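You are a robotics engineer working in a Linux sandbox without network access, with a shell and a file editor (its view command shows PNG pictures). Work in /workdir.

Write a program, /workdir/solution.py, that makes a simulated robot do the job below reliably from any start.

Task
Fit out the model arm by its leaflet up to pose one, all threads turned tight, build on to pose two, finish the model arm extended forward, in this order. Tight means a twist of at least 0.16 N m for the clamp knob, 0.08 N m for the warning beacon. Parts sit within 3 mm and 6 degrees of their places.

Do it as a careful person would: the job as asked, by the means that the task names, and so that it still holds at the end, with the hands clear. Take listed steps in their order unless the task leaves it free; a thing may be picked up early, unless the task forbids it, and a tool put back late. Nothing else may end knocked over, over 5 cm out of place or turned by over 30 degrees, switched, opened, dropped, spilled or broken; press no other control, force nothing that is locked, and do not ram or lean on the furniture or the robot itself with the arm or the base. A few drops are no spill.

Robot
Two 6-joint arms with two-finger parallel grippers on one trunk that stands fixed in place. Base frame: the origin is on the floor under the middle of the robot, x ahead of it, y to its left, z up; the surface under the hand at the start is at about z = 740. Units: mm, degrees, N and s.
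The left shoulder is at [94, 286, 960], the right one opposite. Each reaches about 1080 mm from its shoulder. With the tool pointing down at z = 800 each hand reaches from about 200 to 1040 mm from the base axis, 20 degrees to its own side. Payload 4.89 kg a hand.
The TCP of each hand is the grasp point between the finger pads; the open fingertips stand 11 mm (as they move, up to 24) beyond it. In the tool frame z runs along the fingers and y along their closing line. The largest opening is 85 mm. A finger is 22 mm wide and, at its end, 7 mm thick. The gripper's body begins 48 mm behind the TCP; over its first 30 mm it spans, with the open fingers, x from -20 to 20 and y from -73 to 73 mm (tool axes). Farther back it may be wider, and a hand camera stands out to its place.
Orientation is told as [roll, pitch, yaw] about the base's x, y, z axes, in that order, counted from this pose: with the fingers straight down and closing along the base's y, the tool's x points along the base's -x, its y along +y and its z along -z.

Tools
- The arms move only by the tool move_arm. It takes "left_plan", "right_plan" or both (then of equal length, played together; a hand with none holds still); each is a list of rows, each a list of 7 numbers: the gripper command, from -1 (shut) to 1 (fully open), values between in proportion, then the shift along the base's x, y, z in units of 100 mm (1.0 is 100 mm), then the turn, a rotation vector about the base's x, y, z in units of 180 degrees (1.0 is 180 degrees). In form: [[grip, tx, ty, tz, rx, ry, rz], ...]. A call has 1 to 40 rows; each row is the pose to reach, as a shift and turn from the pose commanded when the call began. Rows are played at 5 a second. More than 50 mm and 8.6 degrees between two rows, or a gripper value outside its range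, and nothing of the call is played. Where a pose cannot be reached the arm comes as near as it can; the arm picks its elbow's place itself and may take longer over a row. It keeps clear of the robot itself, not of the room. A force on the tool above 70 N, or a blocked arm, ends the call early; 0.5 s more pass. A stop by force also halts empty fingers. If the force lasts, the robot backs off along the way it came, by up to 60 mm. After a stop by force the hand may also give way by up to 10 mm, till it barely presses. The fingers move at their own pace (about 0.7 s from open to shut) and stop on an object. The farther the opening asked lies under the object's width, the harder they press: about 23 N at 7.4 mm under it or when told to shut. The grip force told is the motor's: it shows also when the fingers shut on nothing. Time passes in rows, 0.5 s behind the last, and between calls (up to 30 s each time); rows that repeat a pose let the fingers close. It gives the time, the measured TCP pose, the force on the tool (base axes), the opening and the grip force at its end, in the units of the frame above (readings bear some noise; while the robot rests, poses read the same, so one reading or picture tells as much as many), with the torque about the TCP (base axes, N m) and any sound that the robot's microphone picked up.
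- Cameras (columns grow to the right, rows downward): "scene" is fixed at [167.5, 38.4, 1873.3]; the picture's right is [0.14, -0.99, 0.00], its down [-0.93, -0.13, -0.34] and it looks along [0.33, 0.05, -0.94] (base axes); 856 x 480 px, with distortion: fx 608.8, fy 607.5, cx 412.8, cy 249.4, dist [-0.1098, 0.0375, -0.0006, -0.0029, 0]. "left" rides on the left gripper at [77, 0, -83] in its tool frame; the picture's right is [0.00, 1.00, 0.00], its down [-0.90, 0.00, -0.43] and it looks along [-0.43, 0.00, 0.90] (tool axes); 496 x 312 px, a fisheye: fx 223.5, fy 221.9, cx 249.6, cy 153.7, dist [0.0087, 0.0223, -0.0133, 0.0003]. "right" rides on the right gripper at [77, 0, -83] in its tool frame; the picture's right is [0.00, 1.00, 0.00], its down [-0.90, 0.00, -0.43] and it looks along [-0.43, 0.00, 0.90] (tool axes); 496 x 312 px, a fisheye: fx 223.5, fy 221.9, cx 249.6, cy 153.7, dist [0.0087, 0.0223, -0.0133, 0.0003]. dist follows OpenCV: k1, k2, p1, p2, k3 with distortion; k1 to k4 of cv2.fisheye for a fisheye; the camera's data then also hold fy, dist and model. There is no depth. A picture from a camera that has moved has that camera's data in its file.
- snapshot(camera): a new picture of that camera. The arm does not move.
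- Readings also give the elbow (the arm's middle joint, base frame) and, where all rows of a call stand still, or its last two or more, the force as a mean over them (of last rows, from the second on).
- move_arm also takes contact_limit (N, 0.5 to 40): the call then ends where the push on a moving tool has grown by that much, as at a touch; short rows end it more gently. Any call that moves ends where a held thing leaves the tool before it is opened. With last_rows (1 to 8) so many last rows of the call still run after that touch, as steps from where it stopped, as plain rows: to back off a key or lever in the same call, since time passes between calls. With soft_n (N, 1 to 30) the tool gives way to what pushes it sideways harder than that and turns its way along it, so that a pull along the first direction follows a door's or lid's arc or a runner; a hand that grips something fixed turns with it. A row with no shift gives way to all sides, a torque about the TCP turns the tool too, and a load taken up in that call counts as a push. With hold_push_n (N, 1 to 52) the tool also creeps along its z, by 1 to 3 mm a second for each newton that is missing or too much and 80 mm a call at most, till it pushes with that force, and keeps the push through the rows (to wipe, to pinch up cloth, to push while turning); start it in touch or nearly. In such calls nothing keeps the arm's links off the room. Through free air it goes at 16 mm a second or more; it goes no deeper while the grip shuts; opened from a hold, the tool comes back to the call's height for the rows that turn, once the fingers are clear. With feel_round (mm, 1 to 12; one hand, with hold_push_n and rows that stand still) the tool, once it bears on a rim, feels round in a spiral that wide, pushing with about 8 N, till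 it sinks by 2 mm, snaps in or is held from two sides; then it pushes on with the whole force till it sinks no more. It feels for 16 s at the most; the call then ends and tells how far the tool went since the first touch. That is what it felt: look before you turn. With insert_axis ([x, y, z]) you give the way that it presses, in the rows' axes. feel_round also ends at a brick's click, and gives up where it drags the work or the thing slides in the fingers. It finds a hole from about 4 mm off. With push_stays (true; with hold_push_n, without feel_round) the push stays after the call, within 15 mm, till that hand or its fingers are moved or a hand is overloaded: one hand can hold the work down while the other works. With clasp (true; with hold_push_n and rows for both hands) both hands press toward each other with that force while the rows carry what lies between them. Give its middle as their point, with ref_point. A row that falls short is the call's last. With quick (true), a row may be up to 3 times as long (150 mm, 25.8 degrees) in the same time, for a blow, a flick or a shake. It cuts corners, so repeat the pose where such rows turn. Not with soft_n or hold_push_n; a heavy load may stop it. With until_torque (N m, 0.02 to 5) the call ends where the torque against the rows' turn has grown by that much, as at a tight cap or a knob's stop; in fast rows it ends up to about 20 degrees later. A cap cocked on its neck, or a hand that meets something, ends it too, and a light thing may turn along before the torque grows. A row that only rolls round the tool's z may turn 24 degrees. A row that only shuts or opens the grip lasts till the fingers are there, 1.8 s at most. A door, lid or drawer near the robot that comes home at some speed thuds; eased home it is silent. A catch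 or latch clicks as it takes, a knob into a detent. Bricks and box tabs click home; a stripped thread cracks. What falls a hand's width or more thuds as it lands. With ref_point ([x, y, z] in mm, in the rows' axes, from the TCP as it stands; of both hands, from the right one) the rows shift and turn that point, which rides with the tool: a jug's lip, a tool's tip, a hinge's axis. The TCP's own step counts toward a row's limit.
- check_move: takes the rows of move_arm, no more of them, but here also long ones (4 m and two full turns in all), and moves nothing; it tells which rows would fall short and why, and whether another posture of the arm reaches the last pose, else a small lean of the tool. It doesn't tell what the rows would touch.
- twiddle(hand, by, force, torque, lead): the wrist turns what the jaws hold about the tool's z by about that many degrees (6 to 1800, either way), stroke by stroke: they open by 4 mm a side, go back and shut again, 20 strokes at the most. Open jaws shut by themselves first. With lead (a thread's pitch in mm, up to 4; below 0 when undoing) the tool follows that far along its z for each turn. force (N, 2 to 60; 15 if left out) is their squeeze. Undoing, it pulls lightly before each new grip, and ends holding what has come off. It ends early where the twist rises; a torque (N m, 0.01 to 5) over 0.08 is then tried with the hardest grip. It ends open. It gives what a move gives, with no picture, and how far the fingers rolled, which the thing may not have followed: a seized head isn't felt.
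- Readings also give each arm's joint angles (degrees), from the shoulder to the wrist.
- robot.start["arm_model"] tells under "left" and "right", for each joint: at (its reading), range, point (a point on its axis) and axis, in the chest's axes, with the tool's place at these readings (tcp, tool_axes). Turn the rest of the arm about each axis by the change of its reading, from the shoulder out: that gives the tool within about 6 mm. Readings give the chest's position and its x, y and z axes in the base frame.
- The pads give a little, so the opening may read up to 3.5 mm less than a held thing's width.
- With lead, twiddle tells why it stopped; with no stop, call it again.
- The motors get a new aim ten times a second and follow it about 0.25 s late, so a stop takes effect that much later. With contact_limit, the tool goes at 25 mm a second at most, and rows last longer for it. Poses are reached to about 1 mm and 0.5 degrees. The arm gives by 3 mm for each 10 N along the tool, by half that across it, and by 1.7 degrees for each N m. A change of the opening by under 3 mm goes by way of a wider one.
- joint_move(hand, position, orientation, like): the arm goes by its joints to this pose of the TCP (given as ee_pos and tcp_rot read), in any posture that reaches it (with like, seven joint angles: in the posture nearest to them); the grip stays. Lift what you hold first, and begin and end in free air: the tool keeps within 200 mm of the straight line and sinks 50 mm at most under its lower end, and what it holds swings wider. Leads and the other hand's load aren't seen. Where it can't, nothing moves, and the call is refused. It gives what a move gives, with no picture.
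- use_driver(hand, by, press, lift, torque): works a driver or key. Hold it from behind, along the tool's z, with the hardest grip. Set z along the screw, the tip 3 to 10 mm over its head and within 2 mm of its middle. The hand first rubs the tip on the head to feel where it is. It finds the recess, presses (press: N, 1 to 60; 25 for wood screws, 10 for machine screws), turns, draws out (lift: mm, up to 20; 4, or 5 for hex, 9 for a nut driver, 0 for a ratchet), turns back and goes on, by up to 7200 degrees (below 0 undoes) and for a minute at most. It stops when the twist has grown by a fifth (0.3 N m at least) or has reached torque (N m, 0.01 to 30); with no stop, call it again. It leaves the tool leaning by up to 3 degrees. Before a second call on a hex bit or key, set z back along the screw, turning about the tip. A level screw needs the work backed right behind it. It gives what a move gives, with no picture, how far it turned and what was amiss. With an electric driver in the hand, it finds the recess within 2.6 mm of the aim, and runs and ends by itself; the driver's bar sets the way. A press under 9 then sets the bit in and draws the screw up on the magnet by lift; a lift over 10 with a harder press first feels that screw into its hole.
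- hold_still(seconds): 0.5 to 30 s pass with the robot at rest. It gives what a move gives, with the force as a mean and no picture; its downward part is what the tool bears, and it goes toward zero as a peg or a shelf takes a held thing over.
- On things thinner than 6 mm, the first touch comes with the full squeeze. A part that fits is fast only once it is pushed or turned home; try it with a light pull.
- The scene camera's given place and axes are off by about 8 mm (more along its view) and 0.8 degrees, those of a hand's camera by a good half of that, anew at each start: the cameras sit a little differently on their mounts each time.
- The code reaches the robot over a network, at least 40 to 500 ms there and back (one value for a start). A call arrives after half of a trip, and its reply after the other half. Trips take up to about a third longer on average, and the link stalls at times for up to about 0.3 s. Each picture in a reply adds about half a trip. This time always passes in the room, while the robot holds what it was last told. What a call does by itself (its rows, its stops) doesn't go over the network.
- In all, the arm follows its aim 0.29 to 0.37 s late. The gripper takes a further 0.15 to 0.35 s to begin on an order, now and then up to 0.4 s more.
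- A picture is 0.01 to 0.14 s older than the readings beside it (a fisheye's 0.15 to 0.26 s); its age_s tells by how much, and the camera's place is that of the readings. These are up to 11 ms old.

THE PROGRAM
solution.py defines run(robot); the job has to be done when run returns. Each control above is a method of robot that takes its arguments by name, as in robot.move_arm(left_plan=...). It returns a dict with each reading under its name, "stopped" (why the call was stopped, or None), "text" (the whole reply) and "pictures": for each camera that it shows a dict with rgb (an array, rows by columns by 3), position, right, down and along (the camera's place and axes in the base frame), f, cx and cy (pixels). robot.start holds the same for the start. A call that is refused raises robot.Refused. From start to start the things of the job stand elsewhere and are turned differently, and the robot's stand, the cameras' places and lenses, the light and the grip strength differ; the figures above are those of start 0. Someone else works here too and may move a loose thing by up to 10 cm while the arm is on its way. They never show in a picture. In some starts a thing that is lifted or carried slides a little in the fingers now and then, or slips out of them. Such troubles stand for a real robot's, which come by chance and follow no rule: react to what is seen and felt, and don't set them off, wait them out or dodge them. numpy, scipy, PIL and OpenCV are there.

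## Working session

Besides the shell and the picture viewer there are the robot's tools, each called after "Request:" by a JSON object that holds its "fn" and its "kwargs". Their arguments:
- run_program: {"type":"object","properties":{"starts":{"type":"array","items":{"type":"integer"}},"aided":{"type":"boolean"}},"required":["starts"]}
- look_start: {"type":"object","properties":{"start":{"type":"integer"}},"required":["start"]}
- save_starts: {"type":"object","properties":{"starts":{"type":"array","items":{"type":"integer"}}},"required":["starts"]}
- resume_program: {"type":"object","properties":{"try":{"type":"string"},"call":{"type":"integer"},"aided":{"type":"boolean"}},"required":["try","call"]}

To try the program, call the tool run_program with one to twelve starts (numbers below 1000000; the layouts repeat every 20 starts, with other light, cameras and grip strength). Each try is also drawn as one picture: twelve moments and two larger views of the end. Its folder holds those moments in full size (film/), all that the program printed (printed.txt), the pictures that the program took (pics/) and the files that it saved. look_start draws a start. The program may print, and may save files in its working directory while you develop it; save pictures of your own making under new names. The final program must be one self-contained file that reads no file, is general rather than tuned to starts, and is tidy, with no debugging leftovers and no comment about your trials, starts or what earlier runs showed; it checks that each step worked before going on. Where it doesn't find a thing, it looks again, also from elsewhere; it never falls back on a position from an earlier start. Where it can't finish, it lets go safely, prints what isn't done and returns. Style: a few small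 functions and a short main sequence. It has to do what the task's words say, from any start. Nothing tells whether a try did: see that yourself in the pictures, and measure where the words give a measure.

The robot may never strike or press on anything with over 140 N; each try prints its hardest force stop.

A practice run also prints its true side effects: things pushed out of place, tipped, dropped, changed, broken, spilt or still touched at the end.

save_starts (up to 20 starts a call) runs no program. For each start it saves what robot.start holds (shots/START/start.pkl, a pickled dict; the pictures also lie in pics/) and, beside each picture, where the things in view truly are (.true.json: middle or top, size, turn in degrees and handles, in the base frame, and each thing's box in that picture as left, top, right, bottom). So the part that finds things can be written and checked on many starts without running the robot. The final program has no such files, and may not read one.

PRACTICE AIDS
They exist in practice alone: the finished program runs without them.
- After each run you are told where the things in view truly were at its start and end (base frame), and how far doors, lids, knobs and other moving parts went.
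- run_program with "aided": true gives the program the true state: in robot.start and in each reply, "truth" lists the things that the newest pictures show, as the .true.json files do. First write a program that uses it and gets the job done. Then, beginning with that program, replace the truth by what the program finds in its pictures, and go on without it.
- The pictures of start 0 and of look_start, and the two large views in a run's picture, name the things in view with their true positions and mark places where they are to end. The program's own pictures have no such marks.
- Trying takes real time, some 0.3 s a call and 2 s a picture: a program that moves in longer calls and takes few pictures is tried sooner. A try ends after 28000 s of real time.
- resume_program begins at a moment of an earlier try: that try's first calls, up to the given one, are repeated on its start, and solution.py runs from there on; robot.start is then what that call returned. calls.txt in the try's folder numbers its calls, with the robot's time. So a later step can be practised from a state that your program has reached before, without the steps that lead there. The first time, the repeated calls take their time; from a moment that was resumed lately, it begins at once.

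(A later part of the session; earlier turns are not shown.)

```bash
cd /workdir && cat src/a_geometry.py src/b_kit.py src/c_arm.py
```

```text
"""Fit out the model arm by its leaflet and its pose card. Units: mm, degrees, N."""
import copy
import functools
import itertools

import cv2
import numpy as np
from scipy.optimize import linear_sum_assignment
from scipy.spatial.transform import Rotation, Slerp


class Trouble(Exception):
    """A step did not work out."""


# ---------------------------------------------------------------- geometry

def frame(at=(0, 0, 0), turn=(0, 0, 0)):
    """A rigid transform from a position and a rotation vector."""
    pose = np.eye(4)
    pose[:3, :3] = cv2.Rodrigues(np.radians(np.array(turn, float)))[0]
    pose[:3, 3] = at
    return pose


def spin(angle):
    return frame(turn=(0, 0, angle))


def carry(pose, points):
    """Points of a frame (or of a stack of frames), told in the outer frame."""
    return np.asarray(points, float) @ np.swapaxes(pose[..., :3, :3], -1, -2) + pose[..., None, :3, 3]


def shifted(poses, offsets):
    """The poses, moved by the offsets without turning."""
    offsets = np.asarray(offsets, float)
    moves = np.zeros(offsets.shape[:-1] + (4, 4))
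    moves[..., :3, 3] = offsets
    return poses + moves


def backed(poses, distance):
    """Tool poses, drawn back along the fingers."""
    return poses @ frame((0, 0, -distance))


def unit(vectors):
    return vectors / (np.linalg.norm(vectors, axis=-1, keepdims=True) + 1e-12)


def turn_between(start, end):
    return Rotation.from_matrix(end[..., :3, :3] @ np.swapaxes(start[..., :3, :3], -1, -2)).as_rotvec(degrees=True)


def angle_between(start, end):
    return np.linalg.norm(turn_between(start, end), axis=-1)


def tool_pose(at, roll=0.0, pitch=0.0, yaw=0.0):
    pose = frame(at)
    pose[:3, :3] = Rotation.from_euler("xyz", [roll, pitch, yaw], degrees=True).as_matrix() * [-1, 1, -1]
    return pose


def circle(radius, corners=32):
    angles = np.arange(corners) * 2 * np.pi / corners
    return radius * np.c_[np.cos(angles), np.sin(angles)]


def oblong(length, width, chamfer=0.0):
    a, b = length / 2, width / 2
    half = [(a, chamfer - b), (a, b - chamfer), (a - chamfer, b), (chamfer - a, b)] if chamfer else [(a, -b), (a, b)]
    return np.r_[half, np.negative(half)]


def link_shape(near_radius, far_radius, length):
    arc = circle(1)[:17]
    return np.r_[far_radius * arc + (0, length), -near_radius * arc]


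class Prism:
    """A convex solid: a polygon drawn from z = low to z = high, scaled by taper on the way."""

    def __init__(self, polygon, low, high, colour=None, pose=np.eye(4), taper=1.0):
        n = len(polygon)
        this = np.arange(n)
        after = (this + 1) % n
        self.colour = colour
        self.skin = min(0.15, (high - low) / 4)
        self.corners = carry(pose, np.r_[np.c_[polygon, np.full(n, low)], np.c_[polygon * taper, np.full(n, high)]])
        foot = self.corners[this]
        sides = unit(np.cross(self.corners[after] - foot, self.corners[this + n] - foot))
        self.normals = np.r_[sides, [-pose[:3, 2], pose[:3, 2]]]
        self.offsets = (self.normals * self.corners[np.r_[this, 0, n]]).sum(1)
        self.edges = np.r_[np.c_[this, after], np.c_[this, after] + n, np.c_[after, after + n]]
        self.faces = np.r_[np.c_[this, np.full(n, n)], np.c_[this, np.full(n, n + 1)], np.c_[this, after]]
        self.sharp = self.normals[self.faces].prod(1).sum(1) < 0.5
        self.middle = self.corners.mean(0)
        self.radius = np.linalg.norm(self.corners - self.middle, axis=1).max()

    def distance(self, points):
        """At most the true distance of each point; below zero inside."""
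        return (points @ self.normals.T - self.offsets).max(-1)

    def entry(self, eye, points):
        """What share of the way from the eye to each point lies before this solid; infinite where it is missed."""
        rate = (points - eye) @ self.normals.T
        meet = (self.offsets - self.skin - self.normals @ eye) / np.where(rate == 0, 1e-9, rate)
        enter = np.where(rate < 0, meet, -np.inf).max(1)
        leave = np.where(rate >= 0, meet, np.inf).min(1)
        return np.where((enter < leave) & (leave > 0), enter, np.inf)

    def outline(self, eye, spacing):
        """Points along the edges that show to the eye, and the edges' directions."""
        facing = (self.normals @ eye > self.offsets)[self.faces]
        shown = (facing[:, 0] != facing[:, 1]) | (facing.all(1) & self.sharp)
        starts, ends = self.corners[self.edges[shown].T]
        marks = np.r_[0, np.cumsum(np.linalg.norm(ends - starts, axis=1))]
        along = np.arange(spacing / 2, marks[-1], spacing)
        edge = np.searchsorted(marks, along) - 1
        directions = unit(ends - starts)[edge]
        return starts[edge] + directions * (along - marks[edge])[:, None], directions


def entries(bodies, eye, points):
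    """Prism.entry for each solid of the bodies, which are pairs of a pose and its solids; row 0 is for no solid."""
    shares = np.full((1 + sum(len(solids) for _, solids in bodies), len(points)), np.inf)
    rows = iter(shares[1:])
    for pose, solids in bodies:
        local = carry(np.linalg.inv(pose), np.r_[[eye], points])
        rays = unit(local[1:] - local[0])
        for solid, row in zip(solids, rows):
            towards = solid.middle - local[0]
            near = towards @ towards - (rays @ towards) ** 2 < solid.radius ** 2
            if near.any():
                row[near] = solid.entry(local[0], local[1:][near])
    return shares


def hidden(bodies, eye, points):
    return entries(bodies, eye, points).min(0) < 1
# ---------------------------------------------------------------- the kit

ACROSS = np.array([[0, 0, 1, 0], [1, 0, 0, 0], [0, 1, 0, 0], [0, 0, 0, 1.0]])  # z along a hinge, y along its link
FRONT = (0, -90, 0)  # turns z out of a link's front face


def motor(width, chamfer, colour, length=34, shaft=0, peg=0):
    shape = oblong(width, width, chamfer)
    solids = [Prism(shape, 0, 7, "light"), Prism(shape, 7, length - 8.5, "black"),
              Prism(shape, length - 8.5, length, colour)]
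    solids += [Prism(oblong(shaft, shaft), -10, 0, "steel")] if shaft else []
    return solids + ([Prism(circle(peg), length, length + 8, "steel")] if peg else [])


def model_hand():
    solids = [Prism(oblong(41.5, 25.5), 0, 23, "black")]
    for side in (-1, 1):
        solids += [Prism(oblong(12, 16), 23, 28, "steel", frame((13 * side, 0, 0))),
                   Prism(oblong(6, 11.5), 28, 46, "steel", frame((11 * side, 0, 0)))]
    return solids


def socket(face, height, ring, width):
    pose = frame((0, 0, height)) @ ACROSS
    return [Prism(shape, face - 0.05, face, "steel", pose) for shape in (circle(ring), oblong(width, width))]


# Each link's solids. The base's origin is on the table under the waist; forward is its -y.
LINKS = {
    "base": [Prism(oblong(130, 270), 0, 7.6, "grey", frame((0, 25, 0))),
             Prism(circle(32), 8, 46, "black"),
             Prism(oblong(38, 88), 8, 27.5, "black", frame((0, 44, 0))),
             Prism(oblong(10, 10), 28, 38, "steel", frame((0, 66, 0))),
             Prism(circle(12), 8, 20, "black", frame((25, 128, 0))),
             Prism(circle(4.2), 20, 29.5, "steel", frame((25, 128, 0))),
             Prism(circle(16), 8, 20, "yellow", frame((43, -72, 0))),
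             Prism(circle(4.6), 20, 28, "black", frame((43, -72, 0))),
             Prism(circle(4), 8, 20, None, frame((-46, 138, 0))),
             Prism(circle(4), 8, 20, None, frame((-46, -88, 0)))],
    "waist": [Prism(circle(36), 46, 58, "beige"),
              Prism(circle(26), -34, -17, "beige", frame((0, 0, 90)) @ ACROSS),
              Prism(oblong(10, 40), 58, 90, None, frame((-22, 0, 0)))] + socket(-34, 90, 15, 12),
    "shoulder": [Prism(link_shape(24.7, 21.9, 90), -15, 5, "beige", ACROSS)] + socket(-15, 90, 12.8, 10),
    "elbow": [Prism(link_shape(20.5, 17, 85), 6.2, 23.6, "beige", ACROSS)] + socket(6.2, 85, 9.7, 8),
    "wrist": [Prism(circle(18), 22, 30, "steel", frame((15, 0, 0))),
              Prism(circle(5.5), 30, 37.7, "steel", frame((15, 0, 0))),
              Prism(link_shape(14, 12, 14), 25, 33, None, ACROSS)],
}
# Each joint's place on the link before it, and its axis.
JOINTS = {"waist": ((0, 0, 0), (0, 0, 1)), "shoulder": ((0, 0, 90), (1, 0, 0)),
          "elbow": ((0, 0, 90), (1, 0, 0)), "wrist": ((0, 0, 85), (1, 0, 0))}
TRUNK = [Prism(oblong(340, 1000), 0, 1000)]
CELL = 4.0  # of the map of the table
START_POSE = {"waist": -30.0, "shoulder": 0.0, "elbow": 0.0, "wrist": 0.0}


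class Part:
    """A loose part. Its origin is the middle of the face that it sits on; it goes home along -z."""

    def __init__(self, name, solids, colour, middle, folds, link, seat, depth, torque=None, tilts=(0, 90, 180)):
        self.name, self.solids, self.colour = name, solids, colour
        self.middle = middle  # the height at which it is gripped
        self.folds = folds  # how many turns about z look alike; 0 if all do
        self.link, self.seat = link, seat
        self.depth = depth  # how far it slides or screws till it is home
        self.torque = torque  # the twist that makes a threaded part tight
        self.corners = np.concatenate([solid.corners for solid in solids])
        self.centre = (self.corners.min(0) + self.corners.max(0)) / 2
        self.round = len(solids[0].corners) > 16
        # The ways that it can lie on a table, the usual one first.
        turns = [frame(turn=(0, tilt, 0)) for tilt in tilts] + [frame(turn=(90, 0, 0))] * (folds == 2)
        self.rests = [self.resting(turn, 0.0) for turn in turns]
        self.pose, self.fitted, self.dropped = None, False, False

    def width(self, direction=(0, 1, 0)):
        return np.ptp(self.corners @ np.transpose(direction), axis=0)

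    def alike(self):
        """The turns about z that leave the part's shape as it is."""
        return np.array([spin(angle) for angle in range(0, 360, 360 // self.folds if self.folds else 15)])

    def foot(self, pose):
        return carry(pose, self.corners)[:, 2].min()

    def resting(self, pose, floor):
        """The pose, lowered or raised till the part lies on the floor."""
        return frame((0, 0, floor - self.foot(pose))) @ pose


def make_parts():
    knob = [Prism(circle(14), 0, 20, "black")]
    stop = [Prism(circle(13), 0, 12, "red"), Prism(circle(16.8), 12, 19, "red"),
            Prism(circle(16.8), 19, 24, "red", taper=0.65)]
    beacon = [Prism(circle(14.2), 0, 14.5, "black"), Prism(circle(13.5), 14.5, 34, "orange"),
              Prism(circle(13.5), 34, 41, "orange", taper=0.6)]
    sensor = [Prism(circle(17.9), 0, 16, "purple"), Prism(oblong(9.6, 9.6), 16, 24, "steel")]
    lying = (90, 180, 0)
    parts = [
        Part("rear clamp knob", knob, "black", 14, 0, "base", frame((-46, 138, 8)), 12, torque=0.22),
        Part("front clamp knob", knob, "black", 14, 0, "base", frame((-46, -88, 8)), 12, torque=0.22),
        Part("red motor", motor(35, 4, "red", 36), "red", 18, 4, "base", frame((0, 66, 28)), 10),
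        Part("stop button", stop, "red", 15, 0, "base", frame((43, -72, 20)), 8, tilts=(0, 75, 180)),
        Part("warning beacon", beacon, "orange", 21, 0, "base", frame((25, 128, 20)), 10, torque=0.13),
        Part("yellow motor", motor(35, 4, "yellow", shaft=10.2, peg=5), "yellow", 24, 4,
             "waist", frame((-34, 0, 90), FRONT), 10, tilts=lying),
        Part("white encoder", [Prism(circle(16), 0, 14.5, "light")], "light", 8, 0,
             "waist", frame((-68, 0, 90), FRONT), 8),
        Part("green motor", motor(28, 3.2, "green", shaft=8.2, peg=5), "green", 24, 4,
             "shoulder", frame((-15, 0, 90), FRONT), 10, tilts=lying),
        Part("orange encoder", [Prism(circle(13), 0, 14.5, "orange")], "orange", 8, 0,
             "shoulder", frame((-49, 0, 90), FRONT), 8),
        Part("blue motor", motor(20, 2.5, "blue", shaft=6.3), "blue", 27, 4,
             "elbow", frame((6, 0, 85), FRONT), 10, tilts=lying),
        Part("force sensor", sensor, "purple", 8, 4, "wrist", frame((15, 0, 30)), 8, tilts=(0, 90, 150, 180)),
        Part("model hand", model_hand(), "black", 12, 2, "wrist", frame((15, 0, 46)), 8),
    ]
    return {part.name: part for part in parts}


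class World:
    """What is known of the bench: the model, its parts and whatever else stands there."""

    def __init__(self, table):
        self.base = frame((0, 0, table))
        self.angles = dict(START_POSE)
        self.parts = make_parts()
        self.apart = np.full((1, 1), 1000.0)  # for each cell of the table, how far it is from any clutter

    @property
    def table(self):
        return self.base[2, 3]

    def links(self, base=None, **angles):
        """Each link's pose, optionally for another place of the base or other joint angles."""
        pose = self.base if base is None else base
        poses = {"base": pose}
        for name, (at, axis) in JOINTS.items():
            poses[name] = pose = pose @ frame(at, np.multiply(axis, angles.get(name, self.angles[name])))
        return poses

    def seat(self, part):
        return self.links()[part.link] @ part.seat

    def model(self, base=None, **angles):
        """The model with what is fitted to it, as bodies."""
        links = self.links(base, **angles)
        return [(links[name], solids) for name, solids in LINKS.items()] + [
            (links[part.link] @ part.seat, part.solids) for part in self.parts.values() if part.fitted]

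    def loose(self):
        return [part for part in self.parts.values() if not part.fitted]

    def bodies(self, but=None, **angles):
        loose = [(part.pose, part.solids) for part in self.loose() if part.pose is not None and part is not but]
        return self.model(**angles) + loose + [(np.eye(4), TRUNK)]

    def free_spot(self, part):
        """A roomy place on the table in front of the model."""
        spots = carry(self.base, [(x, y, 0) for x in range(-280, -130, 20) for y in range(-200, 201, 20)])
        others = [other.pose[:3, 3] for other in self.loose() if other is not part and other.pose is not None]
        apart = np.linalg.norm(spots[:, None] - [*others, self.base[:3, 3]], axis=2).min(1)
        return spots[np.argmax(np.minimum(apart, 130) - 0.1 * np.linalg.norm(spots - spots.mean(0), axis=1))]

    def floor(self, point):
        """The height of what a thing at this place lies on: the table or the base's plate."""
        local = carry(np.linalg.inv(self.base), [point]) * (1, 1, 0) + (0, 0, 4)
        return self.table + 8.0 * (LINKS["base"][0].distance(local)[0] < 0)

    def from_clutter(self, points):
        cells = np.rint((points[..., :2] + (0, 900)) / CELL).astype(int).clip(0, np.subtract(self.apart.shape, 1))
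        return self.apart[cells[..., 0], cells[..., 1]]

    def is_free(self, point):
        """Whether a loose part may lie there: on the bench round the model, not in clutter or in the model itself."""
        local = carry(np.linalg.inv(self.base), [point])
        return (point[0] > 200 and np.linalg.norm(local) < 640 and self.from_clutter(point) > 0
                and min(solid.distance(local * (1, 1, 0) + (0, 0, 14))[0] for solid in LINKS["base"]) > 5)

    def room(self, balls, bodies):
        """How much room each ball has, up to 30 mm. Clutter is taken to rise steeply, like a leaning card."""
        centres, radii = balls[..., :3].reshape(-1, 3), balls[..., 3].ravel()
        heights = centres[:, 2] - self.table
        over_clutter = np.maximum(0.9 * self.from_clutter(centres) + 0.42 * heights, heights - 290)
        left = np.minimum(np.minimum(heights, over_clutter) - radii, 30.0)
        for pose, solids in bodies:
            middles = carry(pose, [solid.middle for solid in solids])
            reach = max(np.linalg.norm(middle - middles[0]) + solid.radius for middle, solid in zip(middles, solids))
            near = np.flatnonzero(np.linalg.norm(centres - middles[0], axis=1) - radii < reach + left)
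            local = carry(np.linalg.inv(pose), centres[near])
            for solid in solids:
                beyond = np.linalg.norm(local - solid.middle, axis=1) - solid.radius - radii[near]
                close = beyond < left[near]
                gaps = np.maximum(solid.distance(local[close]) - radii[near[close]], beyond[close])
                left[near[close]] = np.minimum(left[near[close]], gaps)
        return left.reshape(balls.shape[:-1])


# ---------------------------------------------------------------- the robot's arms

UPPER_ARM, FOREARM, WRIST_ASIDE, WRIST_STEP, TOOL_LENGTH = 425.0, 392.0, 134.0, 100.0, 242.0
CAMERA_MOUNT = np.array([[0, -0.9027, -0.4302, 77], [1, 0, 0, 0], [0, -0.4302, 0.9027, -83], [0, 0, 0, 1]])
WIDEST = 85.0


def fingertip(gap):
    """How far the fingertips stand beyond the TCP."""
    return np.sqrt(57.0 ** 2 - (gap / 2 - 5) ** 2) - 32.3


def gripper_balls(gap):
    """The gripper and its camera as balls (x, y, z, radius) in the tool frame, with the room that they need."""
    tip, inner = fingertip(gap), gap / 2
    balls = [(0, 0, -112, 48), (0, 0, -145, 50), (0, 0, -180, 55), (0, 0, -68, 24),
             (82, 0, -95, 31), (55, 0, -118, 22)]
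    for side in (-1, 1):
        balls += [(x, side * (inner + y), tip - z, 1.2) for x in (-11, 0, 11) for y in (0, 7) for z in (0, 8, 16)]
        balls += [(x, side * y, z, radius) for x in (-1, 1) for x, y, z, radius in (
            (5 * x, inner + 8, tip - 25, 8), (4 * x, inner + 14, tip - 38, 11), (10 * x, inner + 9, tip - 45, 10),
            (5 * x, inner + 24, tip - 51, 10), (10 * x, inner / 2 + 10, -48, 11))]
        balls += [(0, side * (inner / 2 + 43), tip / 2 - 63, 15), (0, side * 59, -64 - gap / 4, 15),
                  (0, side * 30, -72, 25)]
    return np.array(balls, float)


def gripper_solids(gap):
    """What of the gripper stands in its own camera's view."""
    tip, inner = fingertip(gap), gap / 2
    solids = [Prism(oblong(44, 170), -100, -50)]
    for side in (-1, 1):
        solids += [Prism(oblong(25, 16), tip - 40, tip + 2, None, frame((0, side * (inner + 7), 0))),
                   Prism(oblong(42, 70 - inner), -55, tip - 32, None, frame((0, side * (37 + inner / 2), 0)))]
    return solids


class Kinematics:
    """One arm's joints and links for given tool poses, with the elbow up."""

    def __init__(self, side, start):
        model = start["arm_model"][side]
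        self.sign = 1.0 if side == "left" else -1.0
        self.shoulder = np.add(start["chest position"], model["point"][0])
        self.limits = np.delete(model["range"], 2, axis=0)

    def axes(self, at, along):
        """The wrist's centre from the shoulder, and the axes: ahead, aside and of the wrist's middle joint."""
        wrist = at - TOOL_LENGTH * along - self.shoulder
        swing = np.arcsin(np.minimum(WRIST_ASIDE / np.hypot(wrist[:, 0], wrist[:, 1]), 1))
        heading = np.arctan2(wrist[:, 1], wrist[:, 0]) + self.sign * swing
        ahead = np.c_[np.cos(heading), np.sin(heading), np.zeros(len(at))]
        aside = np.cross((0, 0, 1), ahead)
        return wrist, ahead, aside, unit(np.cross(along, aside))

    def solve(self, poses):
        """The six joint angles for each pose (not a number out of reach), and the links as balls."""
        across, along = poses[:, :3, 0], poses[:, :3, 2]
        wrist, ahead, aside, middle = self.axes(poses[:, :3, 3], along)
        end = wrist - WRIST_STEP * middle
        out, up = (end * ahead).sum(1), end[:, 2]
        cosine = (out ** 2 + up ** 2 - UPPER_ARM ** 2 - FOREARM ** 2) / (2 * UPPER_ARM * FOREARM)
        bend = np.arccos(np.where(abs(cosine) < 1, cosine, np.nan))
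        lean = np.arctan2(out, up) - np.arctan2(FOREARM * np.sin(bend), UPPER_ARM + FOREARM * np.cos(bend))
        joints = np.degrees(np.c_[
            -self.sign * np.arctan2(ahead[:, 1], ahead[:, 0]), lean, bend,
            lean + bend + np.arctan2(middle[:, 2], (middle * ahead).sum(1)),
            np.arccos(np.clip(-self.sign * (along * aside).sum(1), -1, 1)),
            self.sign * np.arctan2((across * np.cross(along, middle)).sum(1), -(across * middle).sum(1))])
        elbow = UPPER_ARM * (np.sin(lean)[:, None] * ahead + np.cos(lean)[:, None] * (0, 0, 1))
        outward = self.sign * aside
        forearm_end = end + 127 * outward
        centres = [wrist + k * along for k in (-25, 25)] + [end + k * middle for k in (-25, 15, 55)]
        centres += [end + k * outward for k in (45, 90, 150)]
        centres += [forearm_end + k * (elbow - forearm_end) for k in (0, 0.15, 0.3, 0.5)]
        centres = np.nan_to_num(np.stack(centres, 1)) + self.shoulder
        return joints, np.concatenate([centres, np.full(centres.shape[:2] + (1,), 60.0)], 2)

    def slack(self, joints):
        """How many degrees the joints stay within their ranges, and away from a stretched elbow or wrist."""
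        low = np.maximum(self.limits[:, 0], (-180, -180, 14, -180, 22, -180)) + 4
        high = np.minimum(self.limits[:, 1], (180, 180, 160, 270, 158, 180)) - 4
        return np.nan_to_num(np.minimum(joints - low, high - joints).min(1), nan=-100.0)

    def sweep(self, start, end, step=25.0, turn=5.0):
        """Tool poses along a straight line, rolling the way that the last joint can."""
        rolls = self.solve(np.array([start, end]))[0][:, 5] * self.sign
        tilt = np.degrees(np.arccos(np.clip(start[:3, 2] @ end[:3, 2], -1, 1)))
        length = np.linalg.norm(end[:3, 3] - start[:3, 3])
        count = int(max(length / step, (tilt + abs(rolls[1] - rolls[0])) / turn + length / 100)) + 1
        share = np.arange(1, count + 1)[:, None] / count
        at = start[:3, 3] + share * (end[:3, 3] - start[:3, 3])
        along = unit(start[:3, 2] + share * (end[:3, 2] - start[:3, 2]))
        middle = self.axes(at, along)[3]
        roll = np.radians(rolls[0] + share * (rolls[1] - rolls[0]))
        across = np.sin(roll) * np.cross(along, middle) - np.cos(roll) * middle
        poses = np.tile(np.eye(4), (count, 1, 1))
        poses[:, :3] = np.stack([across, np.cross(along, across), along, at], 2)
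        return poses
```

```bash
cd /workdir && cat src/d_seeing.py src/d_spot.py
```

```text
# ---------------------------------------------------------------- pictures

MAT = np.array([0.85, 1.0, 0.9])  # the mat's colour in white light
COLOURS = ("unseen", "mat", "black", "light", "red", "orange", "yellow", "green", "blue", "purple")


class Camera:
    """A hand's fisheye: its lens, and what has been learned of its mount and its colour cast."""

    def __init__(self, picture):
        self.focal = np.array([picture["f"], picture["fy"]])
        self.centre = np.array([picture["cx"], picture["cy"]])
        self.bend = np.r_[picture["dist"][::-1], 1.0]
        rows, columns = picture["rgb"].shape[:2]
        self.pixels = np.dstack(np.meshgrid(np.arange(columns), np.arange(rows)))
        offsets = (self.pixels - self.centre) / self.focal
        angle = bent = np.linalg.norm(offsets, axis=2, keepdims=True)
        for _ in range(8):
            angle = bent / np.polyval(self.bend, angle ** 2)
        self.rays = np.dstack([unit(offsets) * np.sin(angle), np.cos(angle)])
        self.lit = bent[..., 0] < 1.02
        self.lit[[0, 1, -2, -1]] = self.lit[:, [0, 1, -2, -1]] = False
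        self.mount, self.shift = np.zeros(6), np.zeros(3)
        self.white = None

    def project(self, local):
        aside = np.hypot(local[..., :1], local[..., 1:2]) + 1e-9
        angle = np.arctan2(aside, local[..., 2:])
        return local[..., :2] / aside * angle * np.polyval(self.bend, angle ** 2) * self.focal + self.centre

    def pose(self, told, mount=None, shift=None):
        """The true pose for a pose that a picture tells."""
        mount = self.mount if mount is None else mount
        return frame(self.shift if shift is None else shift) @ told @ frame(mount[:3], mount[3:])


class View:
    """One picture of a hand's camera."""

    def __init__(self, picture, camera, gap):
        self.camera, self.gap = camera, gap
        self.rgb = picture["rgb"].astype(np.float32)
        axes = Rotation.from_matrix(np.c_[picture["right"], picture["down"], picture["along"]])
        self.told = frame(picture["position"], axes.as_rotvec(degrees=True))
        self.trial = None

    @property
    def pose(self):
        return self.camera.pose(self.told) if self.trial is None else self.trial

    def moved(self, pose):
        """The same picture, supposed to be taken from that pose."""
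        view = copy.copy(self)
        view.trial = pose
        return view

    @property
    def eye(self):
        return self.pose[:3, 3]

    @property
    def tool(self):
        return frame(self.camera.shift) @ self.told @ np.linalg.inv(CAMERA_MOUNT)

    @property
    def gripper(self):
        return [(self.tool, gripper_solids(self.gap))]

    def project(self, points, pose=None):
        pose = self.pose if pose is None else pose
        return self.camera.project((points - pose[:3, 3]) @ pose[:3, :3])

    def pick_out(self, image, points):
        """What an image of this view holds where the points show; its border stands for all outside."""
        pixels = np.rint(self.project(points)).astype(int)
        return image[pixels[..., 1].clip(0, image.shape[0] - 1), pixels[..., 0].clip(0, image.shape[1] - 1)]

    def on_level(self, pixels, height):
        """Where the rays of the pixels meet a level plane."""
        pixels = np.rint(pixels).astype(int)
        rays = self.camera.rays[pixels[..., 1], pixels[..., 0]] @ self.pose[:3, :3].T
        return self.eye + rays * ((height - self.eye[2]) / np.minimum(rays[..., 2:], -0.01))

    def free(self):
        """The pixels that show the room, not the gripper or the lens's rim."""
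        rays = self.camera.rays[::2, ::2]
        covered = hidden(self.gripper, self.eye, carry(self.pose, 300 * rays.reshape(-1, 3))).reshape(rays.shape[:2])
        return self.camera.lit & (cv2.resize(covered.astype(np.uint8), self.camera.lit.shape[::-1]) == 0)

    def colours(self):
        """Each pixel's index in COLOURS. A camera's first view, mostly of the mat, sets its white."""
        if self.camera.white is None:
            below = self.camera.rays @ self.pose[2, :3] < -0.8
            self.camera.white = MAT / np.median(self.rgb[self.free & below], axis=0)
        rgb = (cv2.GaussianBlur(self.rgb, (0, 0), 0.6) * self.camera.white).astype(np.float32)
        hue, saturation, value = cv2.split(cv2.cvtColor(rgb, cv2.COLOR_RGB2HSV))
        greenish = rgb @ (-0.5, 1, -0.5) > 0.09 * rgb.mean(2)
        mat = greenish & (hue > 85) & (hue < 190) & (saturation < 0.33) & (value > 0.3)
        if (mat & self.free).mean() > 0.05:
            value = value / np.median(value[mat & self.free])
        strong = (saturation > 0.33) & (value > 0.22)
        tints = 4 + np.digitize((hue + 30) % 360 - 30, (14, 39, 90, 180, 245))
        return np.select([~self.free, strong, mat, value < 0.63], [0, tints, 1, 2], 3).astype(np.uint8)

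    def blobs(self, colour):
        """The middle and the size in pixels of each patch of a colour."""
        stats, middles = cv2.connectedComponentsWithStats((self.colours == COLOURS.index(colour)).astype(np.uint8))[2:]
        return middles[1:], stats[1:, cv2.CC_STAT_AREA]
# ---------------------------------------------------------------- finding things by their colours

def likeness(expected):
    """How well each of COLOURS agrees with what a surface is expected to show."""
    agrees = {"around": {"mat": 1.0, "light": 0.6, "black": 0.3}, "black": {"black": 1.0, "light": 0.2},
              "light": {"light": 1.0, "black": 0.3}, "steel": {"light": 1.0, "black": 0.6},
              "grey": {"light": 1.0}, "beige": {"light": 1.0, "yellow": 0.5}}.get(expected, {expected: 1.0})
    return np.array([agrees.get(colour, 0.0) for colour in COLOURS])


def sketch(bodies, eye, cells):
    """Dots on the bodies as the eye sees them, and in a ring round them, by their expected colour."""
    corners = np.concatenate([carry(pose, solid.corners) for pose, solids in bodies for solid in solids])
    middle = (corners.min(0) + corners.max(0)) / 2
    radius = np.linalg.norm(corners - middle, axis=1).max()
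    across = np.linalg.svd([middle - eye])[2][1:]
    steps = np.linspace(-1, 1, cells) * radius * (1 + 10 / cells)
    dots = middle + np.dstack(np.meshgrid(steps, steps)).reshape(-1, 2) @ across
    shares = entries(bodies, eye, dots)
    colours = np.array([None] + [solid.colour for _, solids in bodies for solid in solids])[shares.argmin(0)]
    hit = np.isfinite(shares.min(0))
    dots[hit] = eye + shares.min(0)[hit, None] * (dots[hit] - eye)
    grids = {colour: (colours == colour).reshape(cells, cells).astype(np.uint8) for colour in set(colours) - {None}}
    depths = {colour: cv2.distanceTransform(grid, cv2.DIST_L2, 3).ravel() for colour, grid in grids.items()}
    sketched = {colour: dots[depth > min(1.5, depth.max() - 0.5)] for colour, depth in depths.items()}
    apart = cv2.distanceTransform((~hit).reshape(cells, cells).astype(np.uint8), cv2.DIST_L2, 3).ravel()
    return {**sketched, "around": dots[(apart > 2.5) & (apart < 4.2)]}


def match(views, bodies, shifts, others=(), cells=30):
    """For each shift of the bodies, how well the views' colours agree with them, from 0 to 1."""
    agreed, seen, shown = {}, {}, 0.0
    for view in views:
        sketched = sketch(bodies, view.eye, cells)
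        for colour, dots in sketched.items():
            open_dots = dots[~hidden(others, view.eye, dots)]
            found = view.pick_out(view.colours, open_dots + shifts[:, None])
            agreed[colour] = agreed.get(colour, 0) + likeness(colour)[found].sum(1)
            seen[colour] = seen.get(colour, 0) + (found > 0).sum(1)
            shown = shown + (found > 0).sum(1) / sum(map(len, sketched.values()))
    weights = np.array([np.sqrt(count + 1) for count in seen.values()])
    means = np.array([agreed[colour] / (count + 1) for colour, count in seen.items()])
    return np.exp((weights * np.log(0.95 * means + 0.05)).sum(0) / weights.sum(0)) * np.minimum(shown / 0.7, 1)


def best_match(views, place, poses, reach, others=(), cells=30):
    """Of the poses, shifted level by up to reach, the one where place(pose) agrees best: its score and it."""
    steps = np.linspace(-reach, reach, 7)
    shifts = np.array([(x, y, 0) for x in steps for y in steps])
    scores = np.array([match(views, place(pose), shifts, others, cells) for pose in poses])
    which, shift = np.unravel_index(scores.argmax(), scores.shape)
    return scores.max(), frame(shifts[shift]) @ poses[which]


def patches(views, colour, height, size):
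    """Places at a height where a view shows a patch of the colour, about that many mm across."""
    found = []
    for view in views:
        middles, areas = view.blobs(colour)
        points = view.on_level(middles, height)
        distances = np.linalg.norm(points - view.eye, axis=1)
        across = np.sqrt(areas) * distances / view.camera.focal[0]
        keep = (areas > 5) & (across > 0.25 * size) & (across < 2 * size) & (distances < 700)
        found += zip(distances[keep], points[keep])
    places = []
    for _, point in sorted(found, key=lambda pair: pair[0]):
        if all(np.linalg.norm(point - place) > 12 for place in places):
            places.append(point)
    return places


def views_of(views, point, others=(), count=3):
    """The nearest views that show the point."""
    showing = [view for view in views
               if view.pick_out(view.free, point) and not hidden(others, view.eye, point[None])[0]]
    return sorted(showing, key=lambda view: np.linalg.norm(view.eye - point))[:count]


def spot_base(world, views):
    """The base's pose, starting from the yellow collar of the stop button; None if it doesn't show."""
    collar = next(solid for solid in LINKS["base"] if solid.colour == "yellow").middle
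    found = [(0.0, None)]
    for point in patches(views, "yellow", world.table + collar[2], 30):
        poses = [frame(point) @ spin(yaw) @ frame(-collar) for yaw in range(-20, 21, 10)]
        near = views_of(views, poses[2][:3, 3])
        if near and match(near[:1], [(poses[2], LINKS["base"])], np.zeros((1, 3)))[0] > 0.25:
            found.append(best_match(near, world.model, poses, 12, cells=50))
    score, pose = max(found, key=lambda pair: pair[0])
    return pose if score > 0.6 else None


def part_candidates(world, part, views):
    """Each place where the part may lie, as a score and a pose."""
    model = world.model()
    mark = next(solid for solid in part.solids if solid.colour == part.colour).middle
    found = []
    for rank, rest in enumerate(part.rests if part.dropped else part.rests[:1]):
        rest = frame(-carry(rest, [mark])[0] * (1, 1, 0)) @ rest
        yaws = range(0, 360 if rest[2, 2] < 0.9 else 360 // part.folds if part.folds else 1, 15)
        for point in patches(views, part.colour, world.table + carry(rest, [mark])[0, 2], part.width()):
            near = views_of(views, point, model)
            if near and world.is_free(point):
                poses = [frame((*point[:2], world.floor(point))) @ spin(yaw) @ rest for yaw in yaws]
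                score, pose = best_match(near, lambda pose: [(pose, part.solids)], poses, 9, model)
                found.append((score - 0.02 * bool(rank), pose))
    return found


def spot_parts(world, views):
    """Share the places out among the loose parts so that all agree best; a part that doesn't show gets none."""
    parts, places, offers = world.loose(), [], {}
    found = [(score, index, pose) for index, part in enumerate(parts)
             for score, pose in part_candidates(world, part, views) if score > 0.55]
    for score, index, pose in sorted(found, key=lambda entry: -entry[0]):
        centre = carry(pose, [parts[index].centre])[0, :2]
        place = next((k for k, other in enumerate(places) if np.linalg.norm(centre - other) < 22), len(places))
        places += [centre] * (place == len(places))
        offers.setdefault((index, place), (score, pose))
    gains = np.zeros((len(parts), len(places) + len(parts)))
    for pair, (score, _) in offers.items():
        gains[pair] = score - 0.55
    for index, place in zip(*linear_sum_assignment(gains, maximize=True)):
        parts[index].pose = offers.get((index, place), (0, None))[1]


def map_clutter(world, views):
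    """Mark as clutter every wide patch of the table where the views don't show the mat."""
    x, y = np.meshgrid(np.arange(0, 1400, CELL), np.arange(-900, 900, CELL), indexing="ij")
    cells = np.c_[x.ravel(), y.ravel(), np.full(x.size, world.table)]
    shown = np.array([view.pick_out(view.colours, cells) * ~hidden(world.model(), view.eye, cells) for view in views])
    mat = (shown == COLOURS.index("mat")).sum(0) > 0.6 * (shown > 0).sum(0)
    plate = LINKS["base"][0].distance(carry(np.linalg.inv(world.base), cells)) < 25
    covered = (cv2.blur(1.0 * (~mat & ~plate).reshape(x.shape) * (x > 330), (9, 9)) > 0.5).astype(np.uint8)
    covered = cv2.morphologyEx(covered, cv2.MORPH_OPEN, np.ones((19, 19)))
    world.apart = CELL * (cv2.distanceTransform(1 - covered, cv2.DIST_L2, 5)
                          - cv2.distanceTransform(covered, cv2.DIST_L2, 5))
```

```bash
cd /workdir && cat src/d_tfit.py src/e_hand.py
```

```text
# ---------------------------------------------------------------- measuring by edges

def outlines(view, bodies, others, pixels=2.5):
    """For each body, points on its edges that the view shows and their directions, in the body's frame."""
    samples = []
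    for pose, solids in bodies:
        eye = carry(np.linalg.inv(pose), [view.eye])[0]
        edges = [solid.outline(eye, pixels * np.linalg.norm(solid.middle - eye) / view.camera.focal[0])
                 for solid in solids if solid.colour]
        points, directions = (np.concatenate(lists) for lists in zip(*edges))
        placed = carry(pose, points)
        shown = view.pick_out(view.camera.lit, placed) & ~hidden([*bodies, *others, *view.gripper], view.eye, placed)
        samples.append((points[shown], directions[shown]))
    return samples


def edge_normals(view, pose, points, directions):
    """The pixels of edge points, and the unit vectors across the edges in the picture."""
    pixels = view.project(carry(pose, points))
    along = unit(view.project(carry(pose, points + 0.1 * directions)) - pixels)
    return pixels, along[..., ::-1] * (-1, 1)


def edge_strength(view, pixels, normals, steps):
    """How much the colour changes across the edges, at that many pixels beside them."""
    def colour(across, along):
        at = pixels[:, None] + across[:, None] * normals[:, None] + along * normals[:, None, ::-1] * (-1, 1)
        return cv2.remap(view.rgb, at.astype(np.float32), None, cv2.INTER_CUBIC)
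    return np.linalg.norm(sum(colour(steps + 0.75, k) - colour(steps - 0.75, k) for k in (-0.7, 0, 0.7)) / 3, axis=2)


def find_edges(view, pixels, normals, reach):
    """The nearest strong edge across each pixel, and how far it may be trusted."""
    steps = np.arange(-reach - 0.25, reach + 0.3, 0.25)
    strength = edge_strength(view, pixels, normals, steps)
    before, here, after = strength[:, :-2], strength[:, 1:-1], strength[:, 2:]
    nearness = np.exp(-(steps[1:-1] / reach) ** 2)
    merit = np.where((here >= before) & (here > after), np.minimum(here, 80) * nearness, 0)
    best = np.arange(len(pixels)), merit.argmax(1)
    between = (before - after)[best] / np.minimum((before - 2 * here + after)[best], -1e-6)
    trust = np.clip((here[best] - 7) / 25, 0, 1) * (merit[best] > 0)
    return pixels + (steps[1:-1][best[1]] + 0.125 * between.clip(-1, 1))[:, None] * normals, trust


def fit(views, place, spread, others=(), reaches=(4, 3, 2, 1.5, 1.5), stand=lambda x, view: view.pose, start=None):
    """The numbers x, each expected within its spread of 0, that lay the edges of place(x) on those in the views.

    Also gives the share of the edges that were found there.
    """
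    x = np.zeros(len(spread)) if start is None else np.array(start, float)
    prior = 2.0 / np.square(spread)
    for reach in reaches:
        bodies, seen = place(x), []
        for view in views:
            view = view.moved(stand(x, view))
            for index, (points, directions) in enumerate(outlines(view, bodies, others)):
                if len(points):
                    pixels, normals = edge_normals(view, bodies[index][0], points, directions)
                    seen.append((view, index, points, normals, *find_edges(view, pixels, normals, reach)))
        if not seen:
            return x, 0.0

        def misses(x):
            placed = place(x)
            return np.concatenate([((view.project(carry(placed[index][0], points), stand(x, view)) - found)
                                    * normals).sum(1) for view, index, points, normals, found, _ in seen])

        trust, miss = np.concatenate([entry[-1] for entry in seen]), misses(x)
        slopes = np.transpose([(misses(x + step) - miss) / 0.01 for step in 0.01 * np.eye(len(x))])
        change = np.zeros(len(x))
        for _ in range(10):
            weighted = slopes.T * trust / (1 + ((miss + slopes @ change) / (0.25 * reach)) ** 2)
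            change = -np.linalg.solve(weighted @ slopes + np.diag(prior), weighted @ miss + prior * x)
        x = x + change
    return x, np.mean((trust > 0) & (abs(miss + slopes @ change) < 1))


def edge_scores(views, solids, poses, others=()):
    """For each of the poses, which lie near the middle one, how strong the solids' edges show there."""
    total, count = np.zeros(len(poses)), 1
    for view in views:
        points, directions = outlines(view, [(poses[len(poses) // 2], solids)], others, pixels=4)[0]
        for chunk in np.array_split(np.arange(len(poses)), len(poses) // 50 + 1) if len(points) else ():
            pixels, normals = edge_normals(view, poses[chunk], points, directions)
            strength = edge_strength(view, pixels.reshape(-1, 2), normals.reshape(-1, 2), np.zeros(1))
            total[chunk] += np.tanh(strength / 25).reshape(len(chunk), -1).sum(1)
        count += len(points)
    return total / count


def calibrate(world, views, reaches, freedom=1.0):
    """Fit the base, its joints, the cameras' mounts and the offset between the arms to the views."""
    cameras = list(dict.fromkeys(view.camera for view in views))

    def base(x):
        return frame(x[:3]) @ world.base @ spin(x[3])

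    def angles(x):
        return {name: angle + change for (name, angle), change in zip(world.angles.items(), x[4:8])}

    def mounting(x, camera):
        index = cameras.index(camera)
        return x[11 + 6 * index:17 + 6 * index], x[8:11] * index

    spread = [15, 15, 3, 5, 3, 3, 3, 3] + [0.7] * 3 + [2 * freedom, 2 * freedom, 3 * freedom, 0.3, 0.3, 0.3] * 2
    x, share = fit(views, lambda x: world.model(base(x), **angles(x)), spread, reaches=reaches,
                   stand=lambda x, view: view.camera.pose(view.told, *mounting(x, view.camera)),
                   start=np.r_[np.zeros(8), cameras[1].shift, cameras[0].mount, cameras[1].mount])
    world.base, world.angles = base(x), angles(x)
    for camera in cameras:
        camera.mount, camera.shift = mounting(x, camera)
    return share


def measure_loose(world, part, view, reach):
    """Measure a loose part that lies within reach of where it is thought to; tells whether it is there."""
    others = world.model()
    turning = part.folds or abs(part.pose[2, 2]) < 0.9
    centre = frame(carry(part.pose, [part.centre])[0])

    def placed(x):
        pose = frame((*x[:2], 0)) @ centre @ spin(x[2]) @ np.linalg.inv(centre) @ part.pose @ frame(turn=(0, x[3], 0))
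        return part.resting(pose, world.floor(centre[:3, 3]))

    yaws = range(-45, 45, 6) if turning and reach > 3 else [0]
    score, part.pose = best_match([view], lambda pose: [(pose, part.solids)],
                                  [placed((0, 0, yaw, 0)) for yaw in yaws], reach, others) if reach else (1, part.pose)
    centre = frame(carry(part.pose, [part.centre])[0])
    spread = (3, 3, 8 if turning else 1e-3, 5 if part.dropped and abs(part.pose[2, 2]) < 0.9 else 1e-3)
    x, share = fit([view], lambda x: [(placed(x), part.solids)], spread, others)
    part.pose = placed(x)
    score = match([view], [(part.pose, part.solids)], np.zeros((1, 3)), others)[0]
    return score > 0.62 and share > 0.4


def measure_held(part, grip, view):
    """Where a held part is in the tool frame now: it may have slid or turned between the pads."""
    pivot = frame(carry(grip, [(0, 0, part.middle)])[0])

    def held(x):
        return pivot @ frame((x[0], x[3], x[1]), (0, x[2], 0)) @ np.linalg.inv(pivot) @ grip @ spin(x[4])

    spread = (1.0, 1.0, 1.0, 0.3, 3 if part.round and part.folds else 1e-3)
    x, share = fit([view], lambda x: [(view.tool @ held(x), part.solids)], spread)
    return held(x)


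def measure_joints(world, views, moved=()):
    """Measure the model's joint angles; those that were moved may be far from where they are thought to be."""
    for joint in moved:
        angles = world.angles[joint] + np.arange(-20, 20.1)
        poses = np.array([world.links(**{joint: angle})[joint] for angle in angles])
        before = world.model()[:list(LINKS).index(joint)]
        world.angles[joint] = angles[edge_scores(views, LINKS[joint], poses, before).argmax()]

    def angles(x):
        return {name: angle + change for (name, angle), change in zip(world.angles.items(), x)}

    x, share = fit(views, lambda x: world.model(**angles(x))[1:], [4] * 4, world.model()[:1])
    world.angles = angles(x)
    return share


def measure_seated(world, part, views):
    """How far the part stands off its seat; None if it isn't there."""
    seat, others = world.seat(part), world.model()
    heights = np.arange(-3, part.depth + 4.0)
    poses = np.array([seat @ frame((0, 0, height)) for height in heights])
    height = heights[edge_scores(views, part.solids, poses, others).argmax()]
    x, share = fit(views, lambda x: [(seat @ frame(x + (0, 0, height)), part.solids)], (0.5, 0.5, 3), others)
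    return x[2] + height if share > 0.4 else None
# ---------------------------------------------------------------- a hand

HIGH = 380.0  # above the table, clear of the upright model


class Hand:
    """One arm with its gripper and camera."""

    def __init__(self, robot, side, world):
        self.robot, self.side, self.world = robot, side, world
        self.arm = Kinematics(side, robot.start)
        self.camera = Camera(robot.start["pictures"][side])
        self.reading, self.sounds = robot.start, []
        self.opening = WIDEST
        self.held = self.grip = None  # a part, and its pose in the tool frame
        self.bias = self.read("ee_pos") - View(robot.start["pictures"][side], self.camera, WIDEST).tool[:3, 3]

    def read(self, name):
        return np.array(self.reading[f"{self.side}_{name}"], float)

    @property
    def pose(self):
        return tool_pose(self.read("ee_pos") - self.bias + self.camera.shift, *self.read("tcp_rot"))

    @property
    def gap(self):
        return float(min(self.read("finger_gap"), WIDEST))

    def call(self, tool, **arguments):
        """Use one of the robot's tools; tells why it was stopped, if it was."""
        self.reading = getattr(self.robot, tool)(**arguments)
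        self.sounds += [line for line in self.reading["text"].splitlines() if line.startswith("heard")]
        return self.reading["stopped"]

    def look(self):
        self.call("hold_still", seconds=0.5)
        view = View(self.robot.snapshot(camera=self.side)["pictures"][self.side], self.camera, self.gap)
        self.bias += 0.3 * (self.pose - view.tool)[:3, 3]
        return view

    def play(self, poses, **options):
        here = self.pose
        rows = np.c_[np.full(len(poses), 2 * self.opening / WIDEST - 1),
                     (poses[:, :3, 3] - here[:3, 3]) / 100, turn_between(here, poses) / 180]
        return self.call("move_arm", **{f"{self.side}_plan": rows.tolist()}, **options)

    def follow(self, path, step=40.0, turn=7.5, **options):
        """Move through the poses in rows of even pace; tells why it was stopped, if it was."""
        path = np.array([self.pose, *path])
        lengths = np.linalg.norm(np.diff(path[:, :3, 3], axis=0), axis=1)
        marks = np.r_[0, np.cumsum(np.maximum(lengths / step, angle_between(path[:-1], path[1:]) / turn) + 1e-6)]
        times = np.linspace(0, marks[-1], int(marks[-1]) + 2)[1:]
        rows = np.tile(np.eye(4), (len(times), 1, 1))
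        rows[:, :3, 3] = np.transpose([np.interp(times, marks, path[:, k, 3]) for k in range(3)])
        rows[:, :3, :3] = Slerp(marks, Rotation.from_matrix(path[:, :3, :3]))(times).as_matrix()
        for chunk in np.array_split(rows, (len(rows) + 19) // 20):
            stopped = self.play(np.r_[chunk, chunk[-1:]], **options)
            if stopped:
                return stopped
        return None

    def open(self, opening):
        self.opening = float(np.clip(opening, 0, WIDEST))
        self.play(self.pose[None])

    def room(self, poses, gap, bodies, load=()):
        """For each pose, the room round each ball of the arm and of its load, and the slack of its joints."""
        joints, links = self.arm.solve(poses)
        balls = np.r_[gripper_balls(gap), np.reshape(load, (-1, 4))]
        placed = np.dstack([carry(poses, balls[:, :3]), np.tile(balls[:, 3], (len(poses), 1))])
        return self.world.room(np.concatenate([placed, links], 1), bodies), self.arm.slack(joints)

    def route(self, end):
        """A clear path to the pose: straight, or over and in front of what is in the way; None if there is none."""
        start, bodies = self.pose, self.world.bodies(but=self.held)
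        load = [(*carry(self.grip, [solid.middle])[0], 0.8 * solid.radius) for solid in self.held.solids] if self.held else ()
        ends = np.array([start, end])
        margins = self.room(ends, self.gap, bodies, load)[0].min(1) - 1
        ways = [[]]
        for height, front in itertools.product((0, 110, 180, 260, HIGH), (1000, -150, -260)):
            raised = shifted(ends, np.maximum(self.world.table + height - ends[:, 2, 3], 0)[:, None] * (0, 0, 1))
            drawn = shifted(raised, np.minimum(self.world.base[0, 3] + front - ends[:, 0, 3], 0)[:, None] * (1, 0, 0))
            ways += [[*drawn], [raised[0], *drawn, raised[1]]]
        ways.sort(key=lambda way: np.linalg.norm(np.diff(np.array([start, *way, end])[:, :3, 3], axis=0), axis=1).sum())
        for way in ways:
            path = np.concatenate([self.arm.sweep(a, b) for a, b in itertools.pairwise([start, *way, end])])
            room, slack = self.room(path, self.gap, bodies, load)
            from_ends = np.linalg.norm(path[:, None, :3, 3] - ends[:, :3, 3], axis=2)
            if slack.min() > -2 and (room.min(1) > np.minimum((margins + 0.05 * from_ends).min(1), 14)).all():
                return path
        return None

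    def travel(self, end):
        path = self.route(end)
        if path is None:
            raise Trouble(f"the {self.side} hand has no clear way")
        self.go(path)

    def go(self, path, **options):
        """Follow a path that should be free."""
        stopped = self.follow(path, **options)
        if stopped or np.linalg.norm((self.pose - path[-1])[:3, 3]) > 4:
            raise Trouble(f"the {self.side} hand was held up: {stopped or 'out of reach'}")

    def settle(self, pose):
        """Make up for the last half millimetre."""
        for _ in range(3):
            if np.linalg.norm((self.pose - pose)[:3, 3]) < 0.6 and angle_between(self.pose, pose) < 0.5:
                return
            self.play(shifted(pose, 0.3 * (self.pose - pose)[:3, 3])[None])

    def park(self):
        self.travel(tool_pose((430, 500 * self.arm.sign, self.world.table + HIGH)))

    def look_at(self, target, pitch, yaw=0, distance=210):
        """A view of the target, from as near to that direction as is clear."""
        choices = sorted(itertools.product(range(-60, 21, 10), range(-90, 91, 15), (0, 40, 90, 150)),
                         key=lambda c: abs(c[0] - pitch) + 0.5 * abs(c[1] - yaw) + 0.3 * c[2])[:200]
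        poses = np.array([tool_pose(target, 0, c[0], c[1]) for c in choices])
        sights = unit(CAMERA_MOUNT[:3, 2] - 0.15 * CAMERA_MOUNT[:3, 1]) * [[distance + c[2]] for c in choices]
        poses = poses @ shifted(np.eye(4), -sights - CAMERA_MOUNT[:3, 3])
        room, slack = self.room(poses, self.gap, self.world.bodies(but=self.held))
        for pose in poses[(room.min(1) > 20) & (slack > 5)][:6]:
            path = self.route(pose)
            if path is not None:
                self.go(path)
                return self.look()
        raise Trouble(f"the {self.side} hand finds no place to look from")
```

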